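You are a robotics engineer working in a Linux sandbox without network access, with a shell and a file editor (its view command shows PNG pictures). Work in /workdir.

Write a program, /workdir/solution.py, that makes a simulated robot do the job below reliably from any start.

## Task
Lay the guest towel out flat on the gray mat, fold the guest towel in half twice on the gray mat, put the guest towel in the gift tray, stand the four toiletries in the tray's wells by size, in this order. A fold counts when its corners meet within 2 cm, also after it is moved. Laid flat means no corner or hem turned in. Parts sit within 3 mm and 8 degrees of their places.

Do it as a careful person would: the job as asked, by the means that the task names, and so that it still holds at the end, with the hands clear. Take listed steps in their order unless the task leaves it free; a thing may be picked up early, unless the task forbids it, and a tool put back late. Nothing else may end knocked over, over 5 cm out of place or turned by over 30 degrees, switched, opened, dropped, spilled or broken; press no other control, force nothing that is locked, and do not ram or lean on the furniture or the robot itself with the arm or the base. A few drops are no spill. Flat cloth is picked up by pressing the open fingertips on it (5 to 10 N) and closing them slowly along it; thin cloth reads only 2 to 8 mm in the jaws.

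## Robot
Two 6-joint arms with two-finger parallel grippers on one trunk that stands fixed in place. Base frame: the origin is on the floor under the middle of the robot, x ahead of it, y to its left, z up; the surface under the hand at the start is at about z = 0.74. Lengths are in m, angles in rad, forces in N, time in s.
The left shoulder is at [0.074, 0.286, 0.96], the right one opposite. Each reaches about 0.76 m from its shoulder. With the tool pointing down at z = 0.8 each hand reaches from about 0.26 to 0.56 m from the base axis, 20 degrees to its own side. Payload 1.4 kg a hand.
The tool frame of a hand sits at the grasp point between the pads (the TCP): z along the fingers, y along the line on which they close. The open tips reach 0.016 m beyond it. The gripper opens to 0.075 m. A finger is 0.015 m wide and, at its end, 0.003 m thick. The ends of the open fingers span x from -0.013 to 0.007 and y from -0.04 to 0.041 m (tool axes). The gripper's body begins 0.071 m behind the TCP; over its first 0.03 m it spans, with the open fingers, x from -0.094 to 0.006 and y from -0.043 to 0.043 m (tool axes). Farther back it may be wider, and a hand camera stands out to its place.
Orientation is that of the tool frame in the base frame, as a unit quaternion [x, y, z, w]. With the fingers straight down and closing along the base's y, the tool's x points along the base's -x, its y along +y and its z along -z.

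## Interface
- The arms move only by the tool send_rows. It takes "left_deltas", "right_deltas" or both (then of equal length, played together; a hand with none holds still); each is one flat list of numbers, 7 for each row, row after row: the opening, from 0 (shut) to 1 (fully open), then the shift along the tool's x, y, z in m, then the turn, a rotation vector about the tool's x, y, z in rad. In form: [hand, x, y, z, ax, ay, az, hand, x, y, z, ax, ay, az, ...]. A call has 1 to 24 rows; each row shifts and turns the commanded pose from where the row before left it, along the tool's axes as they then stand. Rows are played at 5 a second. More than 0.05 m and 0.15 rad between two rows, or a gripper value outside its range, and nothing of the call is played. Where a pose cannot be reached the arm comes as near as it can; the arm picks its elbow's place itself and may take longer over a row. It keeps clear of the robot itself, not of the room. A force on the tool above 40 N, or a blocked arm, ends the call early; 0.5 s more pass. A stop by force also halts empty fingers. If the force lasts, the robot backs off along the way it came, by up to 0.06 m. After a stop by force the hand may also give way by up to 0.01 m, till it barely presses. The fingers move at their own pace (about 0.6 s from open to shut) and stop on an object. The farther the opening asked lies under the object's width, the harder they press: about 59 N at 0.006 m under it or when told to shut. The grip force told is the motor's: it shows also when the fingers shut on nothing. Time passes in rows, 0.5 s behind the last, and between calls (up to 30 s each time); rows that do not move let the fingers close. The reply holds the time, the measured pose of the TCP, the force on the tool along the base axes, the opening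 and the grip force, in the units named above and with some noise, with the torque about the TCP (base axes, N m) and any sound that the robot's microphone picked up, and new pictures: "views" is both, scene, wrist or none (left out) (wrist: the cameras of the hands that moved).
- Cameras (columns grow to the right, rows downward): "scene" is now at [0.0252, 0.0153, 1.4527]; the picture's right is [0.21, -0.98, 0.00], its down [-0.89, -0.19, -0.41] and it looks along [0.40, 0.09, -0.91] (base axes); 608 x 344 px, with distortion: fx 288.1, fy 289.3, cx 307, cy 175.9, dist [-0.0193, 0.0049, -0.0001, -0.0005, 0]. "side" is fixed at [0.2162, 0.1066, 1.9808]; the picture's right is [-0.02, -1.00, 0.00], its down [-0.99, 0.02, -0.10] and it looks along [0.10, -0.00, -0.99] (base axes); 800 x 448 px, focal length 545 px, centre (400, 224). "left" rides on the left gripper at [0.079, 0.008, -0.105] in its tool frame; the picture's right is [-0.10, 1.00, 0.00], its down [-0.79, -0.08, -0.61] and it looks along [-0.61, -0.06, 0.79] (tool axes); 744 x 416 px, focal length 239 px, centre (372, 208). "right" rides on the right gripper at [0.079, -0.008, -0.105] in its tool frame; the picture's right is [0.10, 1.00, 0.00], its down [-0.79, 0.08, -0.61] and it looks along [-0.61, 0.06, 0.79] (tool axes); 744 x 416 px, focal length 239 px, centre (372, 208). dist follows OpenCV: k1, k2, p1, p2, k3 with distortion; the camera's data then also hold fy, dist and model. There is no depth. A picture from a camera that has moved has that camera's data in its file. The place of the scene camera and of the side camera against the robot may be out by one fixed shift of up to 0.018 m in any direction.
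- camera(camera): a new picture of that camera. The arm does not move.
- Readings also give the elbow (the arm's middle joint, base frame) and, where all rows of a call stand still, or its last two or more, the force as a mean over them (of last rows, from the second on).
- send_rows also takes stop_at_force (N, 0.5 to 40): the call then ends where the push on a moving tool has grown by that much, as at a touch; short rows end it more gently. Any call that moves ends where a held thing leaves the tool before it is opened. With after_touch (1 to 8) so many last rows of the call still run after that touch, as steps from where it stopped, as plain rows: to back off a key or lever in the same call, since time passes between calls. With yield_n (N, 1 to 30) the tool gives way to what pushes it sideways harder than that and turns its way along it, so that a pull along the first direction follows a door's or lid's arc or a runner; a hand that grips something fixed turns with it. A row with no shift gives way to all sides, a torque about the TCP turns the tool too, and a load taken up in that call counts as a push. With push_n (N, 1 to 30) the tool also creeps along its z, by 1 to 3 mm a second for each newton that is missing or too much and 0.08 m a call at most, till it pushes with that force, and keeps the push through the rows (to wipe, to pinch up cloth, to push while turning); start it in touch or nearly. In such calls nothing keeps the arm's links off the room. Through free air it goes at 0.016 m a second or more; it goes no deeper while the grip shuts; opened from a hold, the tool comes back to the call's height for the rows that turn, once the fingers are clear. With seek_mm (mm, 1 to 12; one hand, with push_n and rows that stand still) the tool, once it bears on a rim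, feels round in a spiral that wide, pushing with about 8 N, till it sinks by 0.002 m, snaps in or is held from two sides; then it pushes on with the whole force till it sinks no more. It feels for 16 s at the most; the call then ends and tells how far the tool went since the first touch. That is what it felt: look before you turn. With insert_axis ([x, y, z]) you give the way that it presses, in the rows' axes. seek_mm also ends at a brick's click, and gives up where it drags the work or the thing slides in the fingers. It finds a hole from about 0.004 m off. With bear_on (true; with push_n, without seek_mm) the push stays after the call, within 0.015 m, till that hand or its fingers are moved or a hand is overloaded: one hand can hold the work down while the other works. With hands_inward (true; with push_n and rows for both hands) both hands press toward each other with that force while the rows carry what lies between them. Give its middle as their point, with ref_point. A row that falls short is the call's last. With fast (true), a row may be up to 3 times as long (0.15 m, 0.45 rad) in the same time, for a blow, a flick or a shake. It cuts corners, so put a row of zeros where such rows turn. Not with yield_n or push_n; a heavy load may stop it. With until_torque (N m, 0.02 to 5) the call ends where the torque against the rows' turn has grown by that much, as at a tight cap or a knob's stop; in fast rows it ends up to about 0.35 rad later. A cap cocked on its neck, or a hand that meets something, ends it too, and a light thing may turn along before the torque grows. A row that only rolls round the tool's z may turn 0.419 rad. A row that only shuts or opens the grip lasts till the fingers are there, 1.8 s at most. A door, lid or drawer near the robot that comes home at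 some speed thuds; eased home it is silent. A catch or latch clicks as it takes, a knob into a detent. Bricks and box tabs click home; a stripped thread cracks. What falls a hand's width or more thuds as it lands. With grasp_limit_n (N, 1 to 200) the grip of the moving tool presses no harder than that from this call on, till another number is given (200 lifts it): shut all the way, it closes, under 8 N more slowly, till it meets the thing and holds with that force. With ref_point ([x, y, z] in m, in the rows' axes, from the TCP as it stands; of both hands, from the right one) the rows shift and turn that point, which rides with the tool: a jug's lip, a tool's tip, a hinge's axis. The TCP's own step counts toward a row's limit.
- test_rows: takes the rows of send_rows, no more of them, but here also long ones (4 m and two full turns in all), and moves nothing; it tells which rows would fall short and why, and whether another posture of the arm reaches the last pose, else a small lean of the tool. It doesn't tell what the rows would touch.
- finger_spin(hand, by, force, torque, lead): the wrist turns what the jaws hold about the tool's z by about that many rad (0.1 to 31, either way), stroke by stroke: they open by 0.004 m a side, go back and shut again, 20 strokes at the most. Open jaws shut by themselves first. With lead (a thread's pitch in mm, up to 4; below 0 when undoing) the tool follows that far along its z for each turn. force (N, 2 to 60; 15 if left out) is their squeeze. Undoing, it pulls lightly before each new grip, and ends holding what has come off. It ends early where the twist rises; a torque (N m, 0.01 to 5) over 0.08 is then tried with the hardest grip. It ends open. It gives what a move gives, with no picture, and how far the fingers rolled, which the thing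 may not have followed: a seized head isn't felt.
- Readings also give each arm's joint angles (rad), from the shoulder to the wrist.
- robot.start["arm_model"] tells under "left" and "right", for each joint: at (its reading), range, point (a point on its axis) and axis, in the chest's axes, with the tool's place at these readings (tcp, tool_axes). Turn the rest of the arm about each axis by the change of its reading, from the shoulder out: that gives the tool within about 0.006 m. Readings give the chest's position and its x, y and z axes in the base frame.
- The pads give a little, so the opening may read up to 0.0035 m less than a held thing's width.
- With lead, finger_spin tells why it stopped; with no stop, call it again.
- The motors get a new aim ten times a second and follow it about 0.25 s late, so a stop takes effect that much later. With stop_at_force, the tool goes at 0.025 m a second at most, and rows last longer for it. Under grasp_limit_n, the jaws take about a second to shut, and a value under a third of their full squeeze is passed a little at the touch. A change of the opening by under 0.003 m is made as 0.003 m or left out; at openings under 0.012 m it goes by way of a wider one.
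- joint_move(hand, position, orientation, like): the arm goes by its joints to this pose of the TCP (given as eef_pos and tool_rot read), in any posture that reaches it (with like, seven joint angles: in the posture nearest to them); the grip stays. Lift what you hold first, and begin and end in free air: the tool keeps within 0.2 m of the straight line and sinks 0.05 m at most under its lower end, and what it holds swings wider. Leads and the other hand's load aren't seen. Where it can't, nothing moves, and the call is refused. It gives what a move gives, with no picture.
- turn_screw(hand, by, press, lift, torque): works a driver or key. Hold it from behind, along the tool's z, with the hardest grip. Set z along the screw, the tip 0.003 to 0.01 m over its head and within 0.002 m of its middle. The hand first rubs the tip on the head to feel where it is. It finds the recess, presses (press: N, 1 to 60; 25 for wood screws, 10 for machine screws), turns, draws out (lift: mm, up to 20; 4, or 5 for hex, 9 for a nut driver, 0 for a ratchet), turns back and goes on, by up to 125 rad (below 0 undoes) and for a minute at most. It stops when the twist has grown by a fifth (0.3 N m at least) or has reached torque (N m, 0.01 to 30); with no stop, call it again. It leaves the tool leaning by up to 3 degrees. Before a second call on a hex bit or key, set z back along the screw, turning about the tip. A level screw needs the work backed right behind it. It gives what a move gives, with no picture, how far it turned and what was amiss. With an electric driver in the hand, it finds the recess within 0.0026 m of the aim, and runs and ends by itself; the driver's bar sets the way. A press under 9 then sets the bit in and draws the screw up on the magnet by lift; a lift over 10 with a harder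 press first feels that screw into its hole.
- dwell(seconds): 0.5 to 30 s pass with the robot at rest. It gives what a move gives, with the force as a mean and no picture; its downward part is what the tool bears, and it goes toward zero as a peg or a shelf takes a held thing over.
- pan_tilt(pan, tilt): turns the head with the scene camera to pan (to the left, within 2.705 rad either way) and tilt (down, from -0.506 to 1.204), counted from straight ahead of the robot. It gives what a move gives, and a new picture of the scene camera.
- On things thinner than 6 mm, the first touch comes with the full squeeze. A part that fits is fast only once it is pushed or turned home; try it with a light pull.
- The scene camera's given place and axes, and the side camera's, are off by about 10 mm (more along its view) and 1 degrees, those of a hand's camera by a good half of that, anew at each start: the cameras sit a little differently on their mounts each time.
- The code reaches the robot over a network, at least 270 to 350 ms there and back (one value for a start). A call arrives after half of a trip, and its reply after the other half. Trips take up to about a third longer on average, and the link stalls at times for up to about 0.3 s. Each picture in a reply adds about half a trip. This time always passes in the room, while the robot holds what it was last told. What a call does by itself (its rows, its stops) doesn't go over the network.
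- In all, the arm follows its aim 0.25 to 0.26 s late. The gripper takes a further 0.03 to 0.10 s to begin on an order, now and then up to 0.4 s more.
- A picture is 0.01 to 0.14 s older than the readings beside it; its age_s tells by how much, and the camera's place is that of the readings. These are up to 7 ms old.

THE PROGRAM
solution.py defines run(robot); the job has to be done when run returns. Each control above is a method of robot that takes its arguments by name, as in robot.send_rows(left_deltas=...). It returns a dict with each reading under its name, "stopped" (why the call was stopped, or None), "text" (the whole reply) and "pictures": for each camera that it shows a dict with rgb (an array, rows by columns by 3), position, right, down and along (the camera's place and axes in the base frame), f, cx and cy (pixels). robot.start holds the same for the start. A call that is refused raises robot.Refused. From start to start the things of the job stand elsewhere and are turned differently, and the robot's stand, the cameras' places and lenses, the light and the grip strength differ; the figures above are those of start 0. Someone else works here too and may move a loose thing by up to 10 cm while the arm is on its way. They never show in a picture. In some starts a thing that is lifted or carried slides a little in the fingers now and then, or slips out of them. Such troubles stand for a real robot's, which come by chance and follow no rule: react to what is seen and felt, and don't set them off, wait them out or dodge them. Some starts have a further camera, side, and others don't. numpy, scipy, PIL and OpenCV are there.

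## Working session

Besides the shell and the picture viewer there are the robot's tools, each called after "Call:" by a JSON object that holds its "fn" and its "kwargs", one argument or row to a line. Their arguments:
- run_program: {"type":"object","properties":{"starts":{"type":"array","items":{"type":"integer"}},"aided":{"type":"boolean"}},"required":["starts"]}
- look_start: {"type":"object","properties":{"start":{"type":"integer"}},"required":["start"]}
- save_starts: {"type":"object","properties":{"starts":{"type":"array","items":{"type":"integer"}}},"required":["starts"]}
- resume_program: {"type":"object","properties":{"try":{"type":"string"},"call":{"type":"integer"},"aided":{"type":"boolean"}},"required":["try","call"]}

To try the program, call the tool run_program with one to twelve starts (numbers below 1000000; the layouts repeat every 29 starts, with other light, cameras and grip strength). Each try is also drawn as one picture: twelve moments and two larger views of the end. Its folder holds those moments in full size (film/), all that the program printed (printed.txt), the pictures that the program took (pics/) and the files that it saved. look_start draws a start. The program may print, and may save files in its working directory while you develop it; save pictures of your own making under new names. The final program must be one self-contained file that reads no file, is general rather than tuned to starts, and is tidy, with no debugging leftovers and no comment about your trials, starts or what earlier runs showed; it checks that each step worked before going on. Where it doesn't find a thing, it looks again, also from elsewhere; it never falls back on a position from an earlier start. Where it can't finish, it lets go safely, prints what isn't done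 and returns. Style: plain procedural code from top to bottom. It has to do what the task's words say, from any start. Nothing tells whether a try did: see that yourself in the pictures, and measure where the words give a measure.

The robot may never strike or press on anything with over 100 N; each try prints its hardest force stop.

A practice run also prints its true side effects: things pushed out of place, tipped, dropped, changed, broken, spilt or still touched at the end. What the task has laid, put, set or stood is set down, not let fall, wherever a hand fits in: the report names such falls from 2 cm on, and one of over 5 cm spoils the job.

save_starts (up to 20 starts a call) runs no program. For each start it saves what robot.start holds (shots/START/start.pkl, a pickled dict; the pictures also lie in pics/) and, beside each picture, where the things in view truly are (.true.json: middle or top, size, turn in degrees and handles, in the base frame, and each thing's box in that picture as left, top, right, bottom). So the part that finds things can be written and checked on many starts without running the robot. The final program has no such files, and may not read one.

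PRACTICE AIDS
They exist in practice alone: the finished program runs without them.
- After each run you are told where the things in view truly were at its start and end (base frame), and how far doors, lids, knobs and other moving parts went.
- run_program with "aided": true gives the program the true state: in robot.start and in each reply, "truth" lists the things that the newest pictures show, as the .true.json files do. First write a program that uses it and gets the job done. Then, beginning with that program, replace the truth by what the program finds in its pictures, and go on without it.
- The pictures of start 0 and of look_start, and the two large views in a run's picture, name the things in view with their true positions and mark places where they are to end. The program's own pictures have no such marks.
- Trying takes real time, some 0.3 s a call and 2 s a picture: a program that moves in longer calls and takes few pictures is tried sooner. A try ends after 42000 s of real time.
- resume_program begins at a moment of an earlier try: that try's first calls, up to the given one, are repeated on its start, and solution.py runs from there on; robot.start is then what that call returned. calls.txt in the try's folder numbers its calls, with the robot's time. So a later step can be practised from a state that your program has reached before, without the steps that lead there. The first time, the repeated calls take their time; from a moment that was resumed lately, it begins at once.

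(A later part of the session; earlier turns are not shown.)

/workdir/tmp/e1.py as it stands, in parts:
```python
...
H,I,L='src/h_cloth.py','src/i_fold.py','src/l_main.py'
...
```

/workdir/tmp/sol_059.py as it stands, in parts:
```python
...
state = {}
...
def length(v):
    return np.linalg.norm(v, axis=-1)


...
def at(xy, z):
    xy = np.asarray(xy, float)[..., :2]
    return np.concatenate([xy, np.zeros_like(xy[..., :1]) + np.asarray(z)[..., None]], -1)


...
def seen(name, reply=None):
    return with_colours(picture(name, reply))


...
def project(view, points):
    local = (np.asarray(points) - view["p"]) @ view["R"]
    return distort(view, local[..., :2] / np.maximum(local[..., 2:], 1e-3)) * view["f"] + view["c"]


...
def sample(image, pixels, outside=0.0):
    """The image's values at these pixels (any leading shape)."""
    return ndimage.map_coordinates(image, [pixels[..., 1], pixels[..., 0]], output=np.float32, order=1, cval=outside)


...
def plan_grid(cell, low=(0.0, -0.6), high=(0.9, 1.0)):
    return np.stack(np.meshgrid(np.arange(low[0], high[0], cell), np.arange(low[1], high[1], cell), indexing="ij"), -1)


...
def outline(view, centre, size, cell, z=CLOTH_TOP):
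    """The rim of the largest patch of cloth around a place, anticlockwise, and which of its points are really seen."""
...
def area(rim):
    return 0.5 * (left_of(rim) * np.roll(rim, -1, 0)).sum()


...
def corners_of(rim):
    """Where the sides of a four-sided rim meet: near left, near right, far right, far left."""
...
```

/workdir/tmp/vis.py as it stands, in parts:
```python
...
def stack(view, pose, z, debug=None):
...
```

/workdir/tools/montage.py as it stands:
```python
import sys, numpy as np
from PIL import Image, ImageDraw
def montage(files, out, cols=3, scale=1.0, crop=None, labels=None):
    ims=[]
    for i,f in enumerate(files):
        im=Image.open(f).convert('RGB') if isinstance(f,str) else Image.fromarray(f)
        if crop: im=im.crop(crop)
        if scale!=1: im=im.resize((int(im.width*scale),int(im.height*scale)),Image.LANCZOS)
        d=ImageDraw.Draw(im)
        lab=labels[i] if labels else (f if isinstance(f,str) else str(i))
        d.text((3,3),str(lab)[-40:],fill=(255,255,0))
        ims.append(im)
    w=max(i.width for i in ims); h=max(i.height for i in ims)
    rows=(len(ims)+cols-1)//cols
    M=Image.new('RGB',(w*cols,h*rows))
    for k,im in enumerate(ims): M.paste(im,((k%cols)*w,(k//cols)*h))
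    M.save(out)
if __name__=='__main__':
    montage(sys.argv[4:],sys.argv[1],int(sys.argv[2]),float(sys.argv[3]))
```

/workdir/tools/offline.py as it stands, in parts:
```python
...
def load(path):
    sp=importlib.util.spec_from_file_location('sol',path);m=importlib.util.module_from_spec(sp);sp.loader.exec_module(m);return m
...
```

View /workdir/runs/059_start10372/film.png

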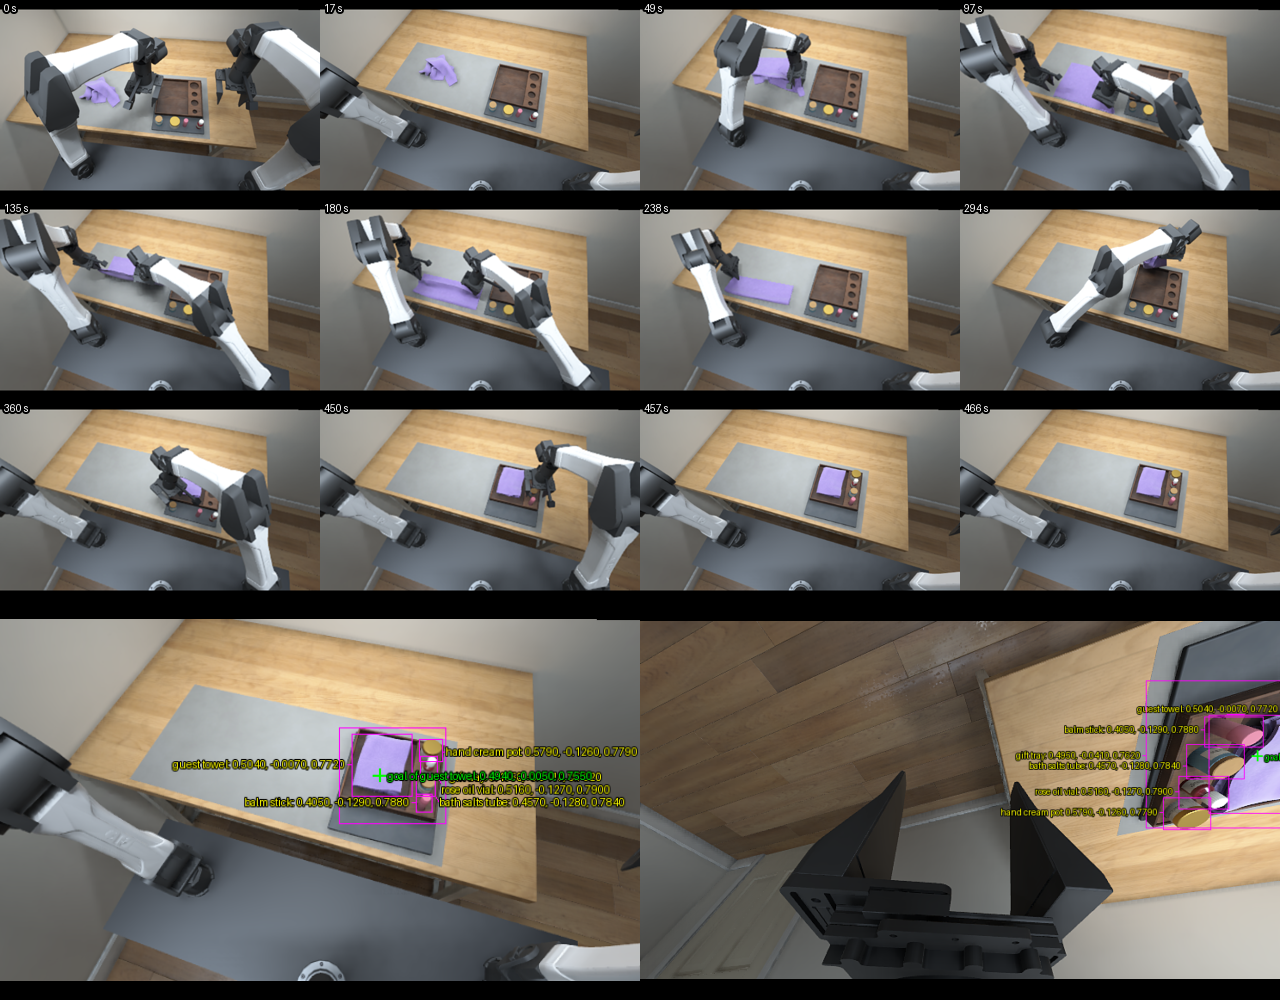

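```bash
cd /workdir && cat > tmp/st59.py <<'EOF'
import sys,glob,json,numpy as np,cv2
sys.path.insert(0,'tools')
from montage import montage
from offline import load
from PIL import Image
m=load('/workdir/tmp/sol_059.py'); m.state.update(head=np.zeros(6),cast={})
def view(f):
    j=json.load(open(f[:-3]+'json')); j['rgb']=np.array(Image.open(f).convert('RGB')); return m.seen('scene',{'pictures':{'scene':j}})
def top(v,c,half,cell):
    g=m.plan_grid(cell,c-half,c+half-1e-9); px=m.project(v,m.at(g,0.745))
    return np.stack([m.sample(v['rgb'][...,k].astype(np.float32),px) for k in range(3)],-1)[::-1,::-1].astype(np.uint8)
ims=[];labs=[]
for d in sorted(glob.glob('runs/059_*')):
    fs=sorted(glob.glob(d+'/pics/*_scene.png'),key=lambda f:int(f.split('/')[-1].split('_')[0])); L=[]
    for f in fs[-24:]:
        v=view(f); rim,sh=m.outline(v,np.array([0.42,0.24]),0.6,0.002)
        if rim is not None: L.append((m.area(rim),v,rim,f))
    k=max(i for i,l in enumerate(L) if l[0]>0.07)
    h=k+1; q=min(i for i in range(h,len(L)) if L[i][0]<0.035)
    c=m.corners_of(L[k][2]); print(d[-5:],'flat sides',np.round(m.length(c-np.roll(c,1,0)),3),'area',round(L[k][0]/(0.376*0.258),2),round(L[h][0]/(0.376*0.258),2),round(L[q][0]/(0.376*0.258),2))
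    for i,t in ((k,'flat'),(h,'fold 1'),(q,'fold 2'),(len(L)-1,'end')):
        ims.append(top(L[i][1],L[i][2].mean(0),np.array([0.2,0.26]),0.0016)); labs.append(d[-5:]+' '+t)
for p in range(3): montage(ims[16*p:16*p+16],f'tmp/st59_{p}.png',4,labels=labs[16*p:16*p+16])
EOF
python tmp/st59.py
```

```text
10240 flat sides [0.264 0.387 0.261 0.393] area 1.08 0.55 0.3
10288 flat sides [0.251 0.359 0.244 0.372] area 0.93 0.49 0.26
10300 flat sides [0.251 0.371 0.253 0.378] area 0.98 0.5 0.27
10312 flat sides [0.252 0.373 0.258 0.379] area 1.0 0.52 0.28
10324 flat sides [0.253 0.376 0.253 0.376] area 0.99 0.51 0.27
10336 flat sides [0.246 0.366 0.24  0.371] area 0.95 0.49 0.27
10348 flat sides [0.257 0.372 0.248 0.38 ] area 0.98 0.51 0.27
10360 flat sides [0.265 0.389 0.261 0.392] area 1.06 0.55 0.3
10372 flat sides [0.26  0.372 0.259 0.377] area 1.01 0.51 0.27
10384 flat sides [0.25  0.359 0.252 0.373] area 0.95 0.49 0.26
10396 flat sides [0.241 0.368 0.25  0.368] area 0.94 0.48 0.27
10408 flat sides [0.249 0.369 0.253 0.374] area 0.97 0.5 0.26
```

View /workdir/tmp/st59_0.png

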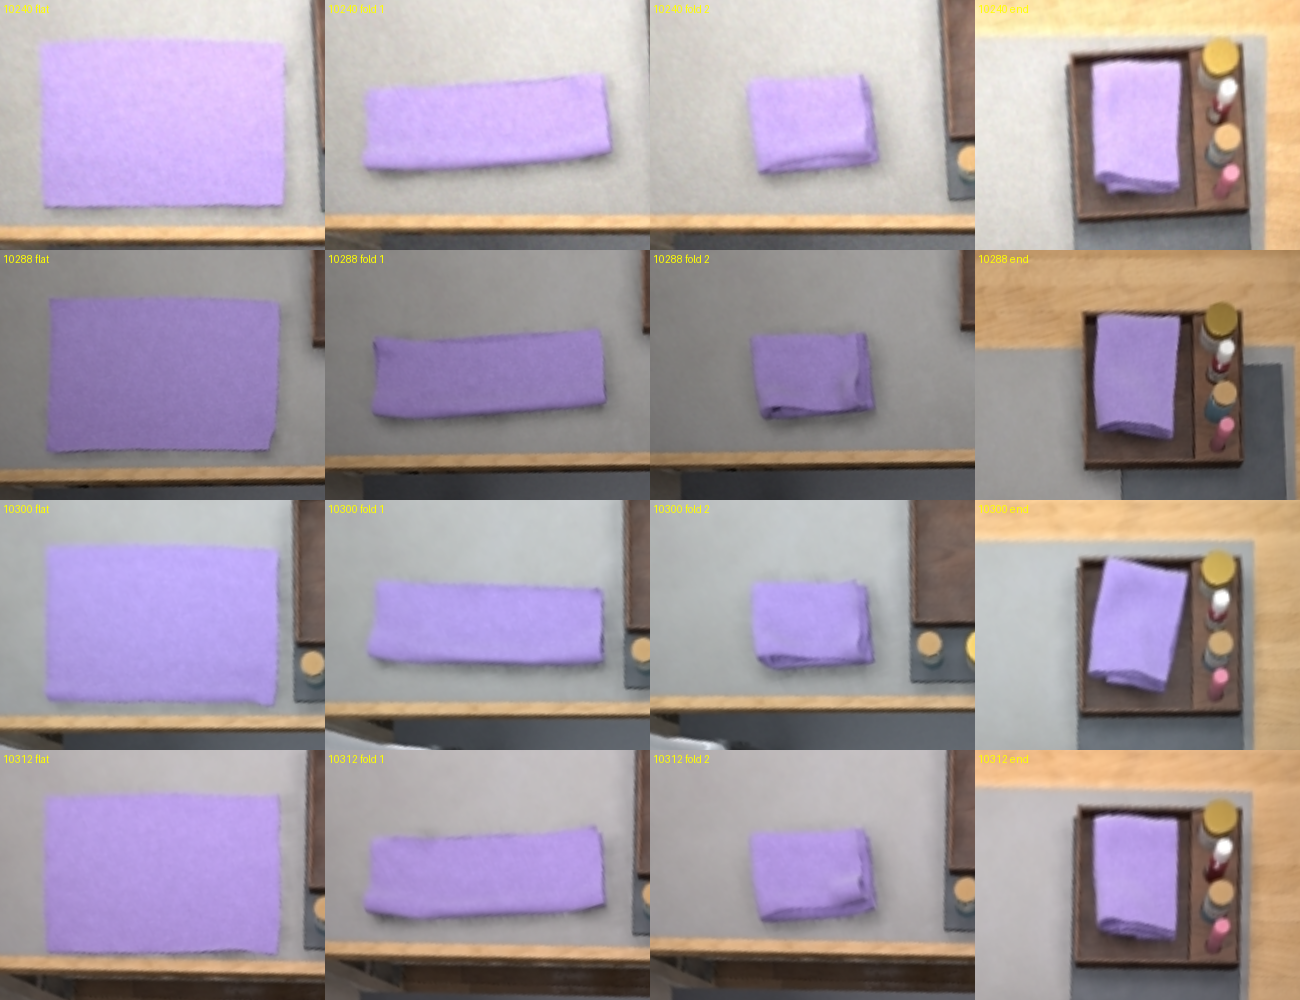

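View /workdir/tmp/st59_1.png

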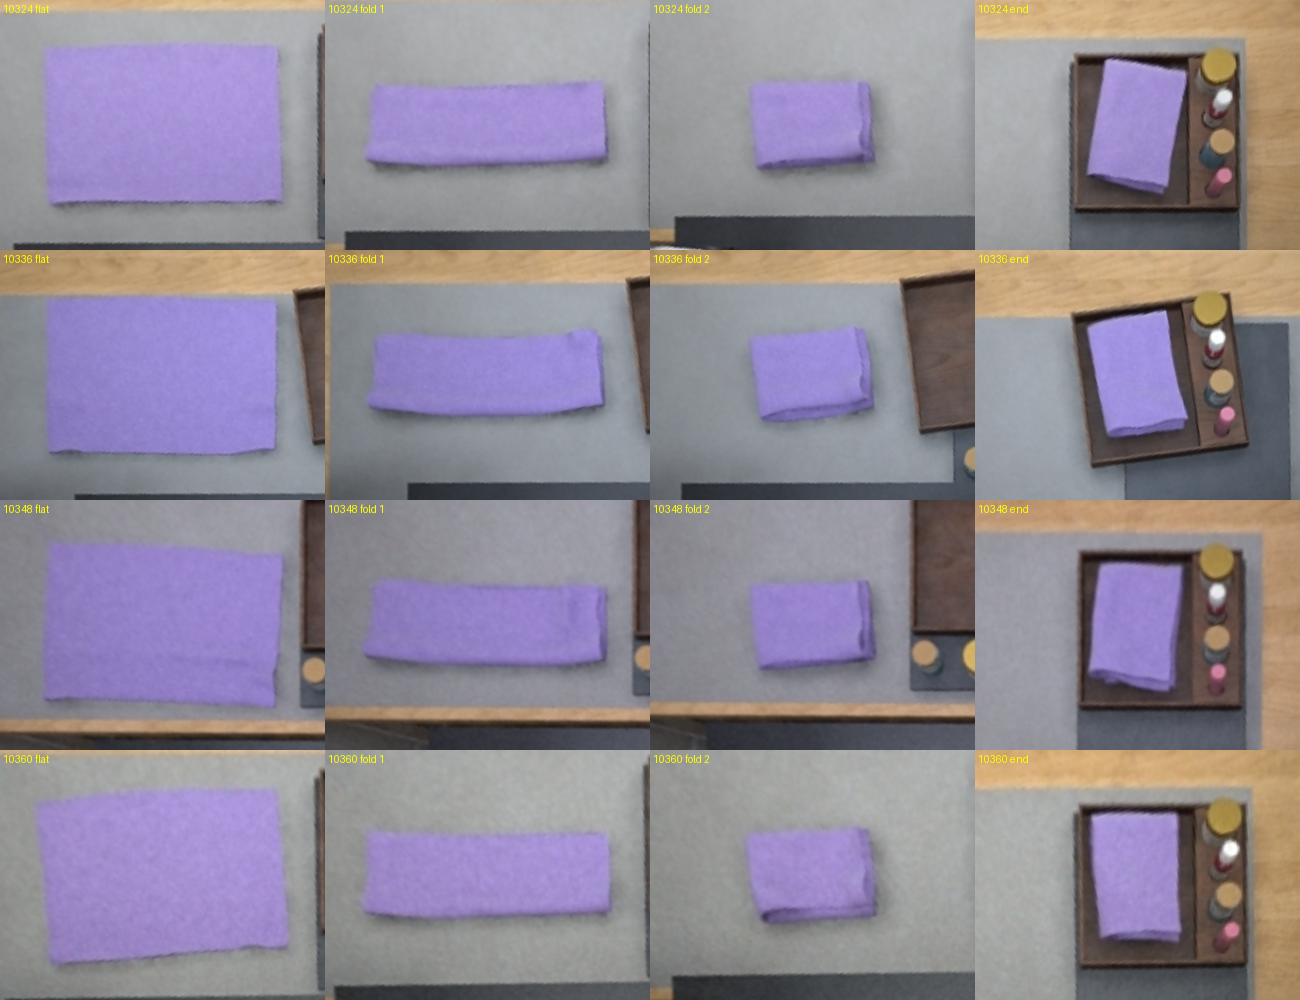

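View /workdir/tmp/st59_2.png

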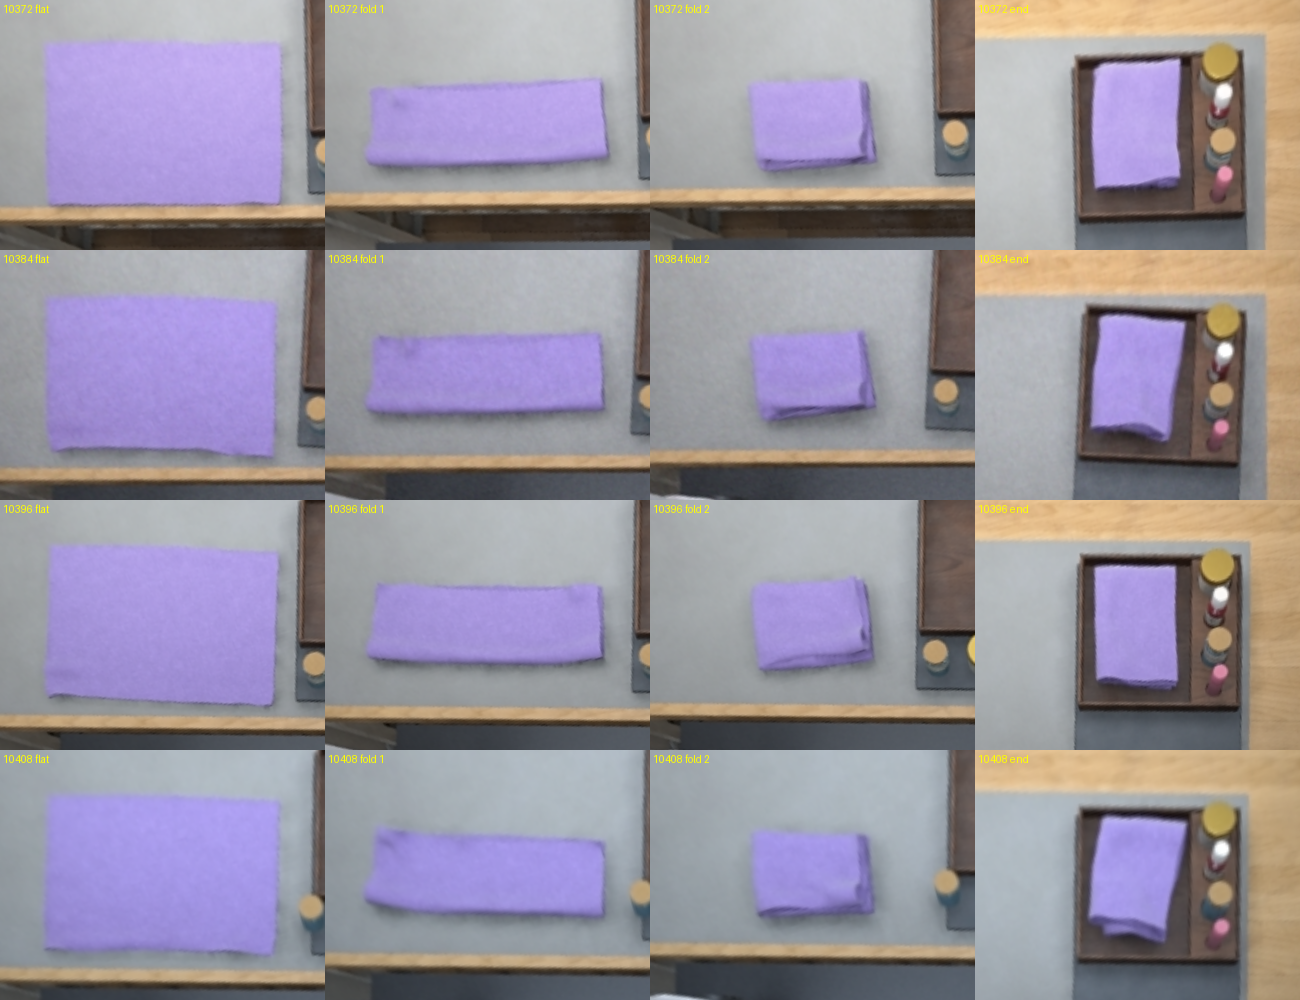

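```bash
cd /workdir && cmp solution.py runs/059_start10408/solution.py && echo same; grep -n "^import\|^from\|print(" solution.py; grep -nE "open\(|pickle|np\.load|imread|truth|/workdir" solution.py; grep -n "#" solution.py | grep -v "# ------" | cut -c1-150
awk '$2>1199 && $2<1245' runs/059_start10288/calls.txt | tr '\n' ';'; echo; awk '$2>236 && $2<285' runs/059_start10360/calls.txt | tr '\n' ';'; echo; ls runs/059_start10360/pics | grep png | awk -F_ '$1>95 && $1<135' | tr '\n' ' '; echo; ls runs/059_start10288/pics | grep png | awk -F_ '$1>520 && $1<580' | tr '\n' ' '
```

```text
same
1:import re
2:import time
4:import numpy as np
5:import cv2
6:from scipy import ndimage
7:from scipy.spatial import cKDTree
8:from scipy.spatial.transform import Rotation
2648:        print(f"At {state['reply']['time_s']:.0f} s the towel is: {lies}")
2675:    print("Not done: " + undone if undone else "Done.")
1958:# A look from above shows only the corners that stick out. So many guesses at all four are kept: each step shifts them as
1959:# cloth does, and each look thins them out. They are told along and across the folded towel, from the lowest layer up.
1960:# A step's table holds, for the three upper layers, the usual shift and its spread in mm, and how far the layers move alike.
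2022:# the body's radius and length; the cap's radius and lower end; the whole height; how deep the fingertips reach down;
2023:# how high the foot's rounded edge shows
478 1201.0 s send_rows;479 1204.5 s send_rows;480 1204.9 s camera;481 1205.5 s camera;482 1209.4 s send_rows;483 1211.1 s send_rows;484 1213.5 s send_rows;485 1216.5 s send_rows;486 1220.6 s send_rows;487 1222.2 s send_rows;488 1225.4 s send_rows;489 1229.4 s send_rows;490 1231.9 s send_rows;491 1235.0 s send_rows;492 1235.3 s camera;493 1236.0 s camera;494 1239.8 s send_rows;495 1241.7 s send_rows;496 1244.1 s send_rows;
94 237.0 s send_rows;95 240.5 s send_rows;96 240.9 s camera;97 241.7 s camera;98 245.9 s send_rows;99 247.6 s send_rows;100 250.1 s send_rows;101 252.6 s send_rows;102 255.7 s send_rows;103 260.1 s send_rows;104 261.8 s send_rows;105 265.3 s send_rows;106 269.4 s send_rows;107 271.9 s send_rows;108 275.0 s send_rows;109 275.4 s camera;110 277.6 s pan_tilt;111 279.6 s pan_tilt;112 280.4 s camera;113 283.6 s send_rows;
097_scene.png 098_left.png 099_left.png 100_left.png 109_left.png 110_left.png 111_left.png 114_left.png 119_scene.png 120_left.png 122_scene.png 123_scene.png 124_left.png 
522_scene.png 523_left.png 525_scene.png 526_scene.png 527_left.png 537_scene.png 538_scene.png 539_left.png 550_scene.png 551_left.png 551_right.png 573_scene.png 574_left.png 574_right.png 
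```

```bash
cd /workdir && ls runs/059_start10360/pics | grep png | awk -F_ '$1>123 && $1<150' | tr '\n' ' '; f=$(ls runs/059_start10360/pics/*_scene.png | awk -F'[/_]' '$(NF-1)>124' | head -1); python tools/montage.py tmp/ab.png 2 1.0 runs/059_start10288/pics/526_scene.png runs/059_start10288/pics/537_scene.png runs/059_start10360/pics/123_scene.png $f
```

```text
124_left.png 137_scene.png 138_scene.png 139_scene.png 140_scene.png 141_left.png 
```

View /workdir/tmp/ab.png

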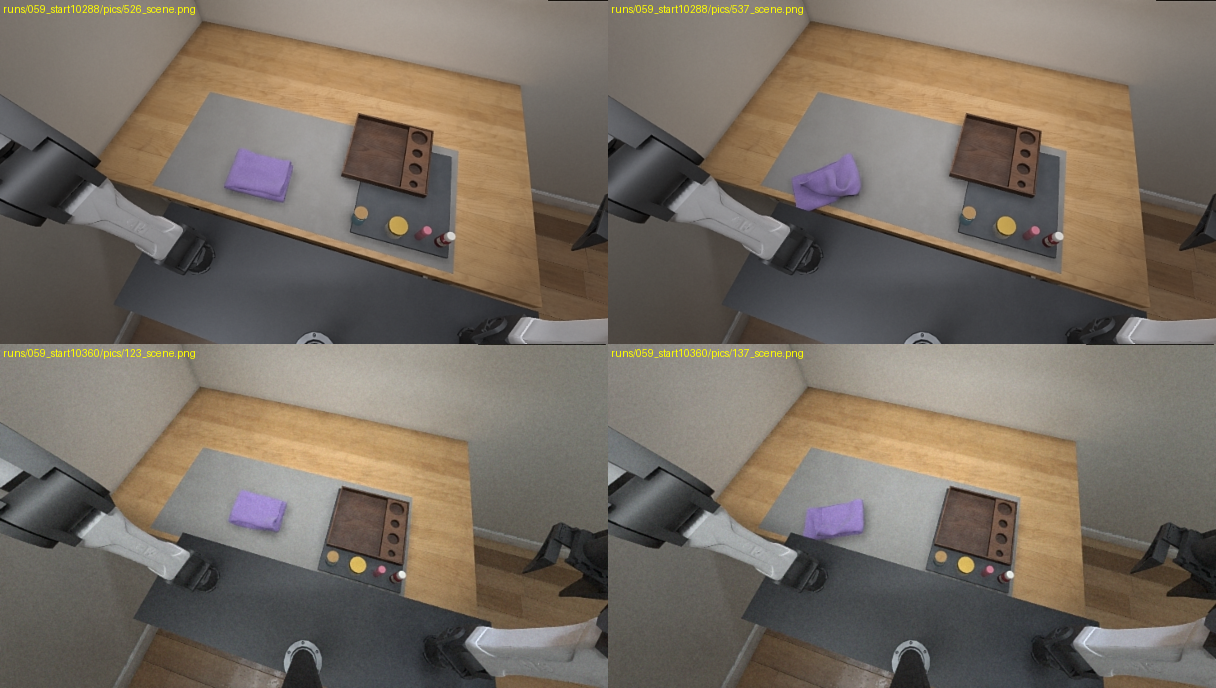

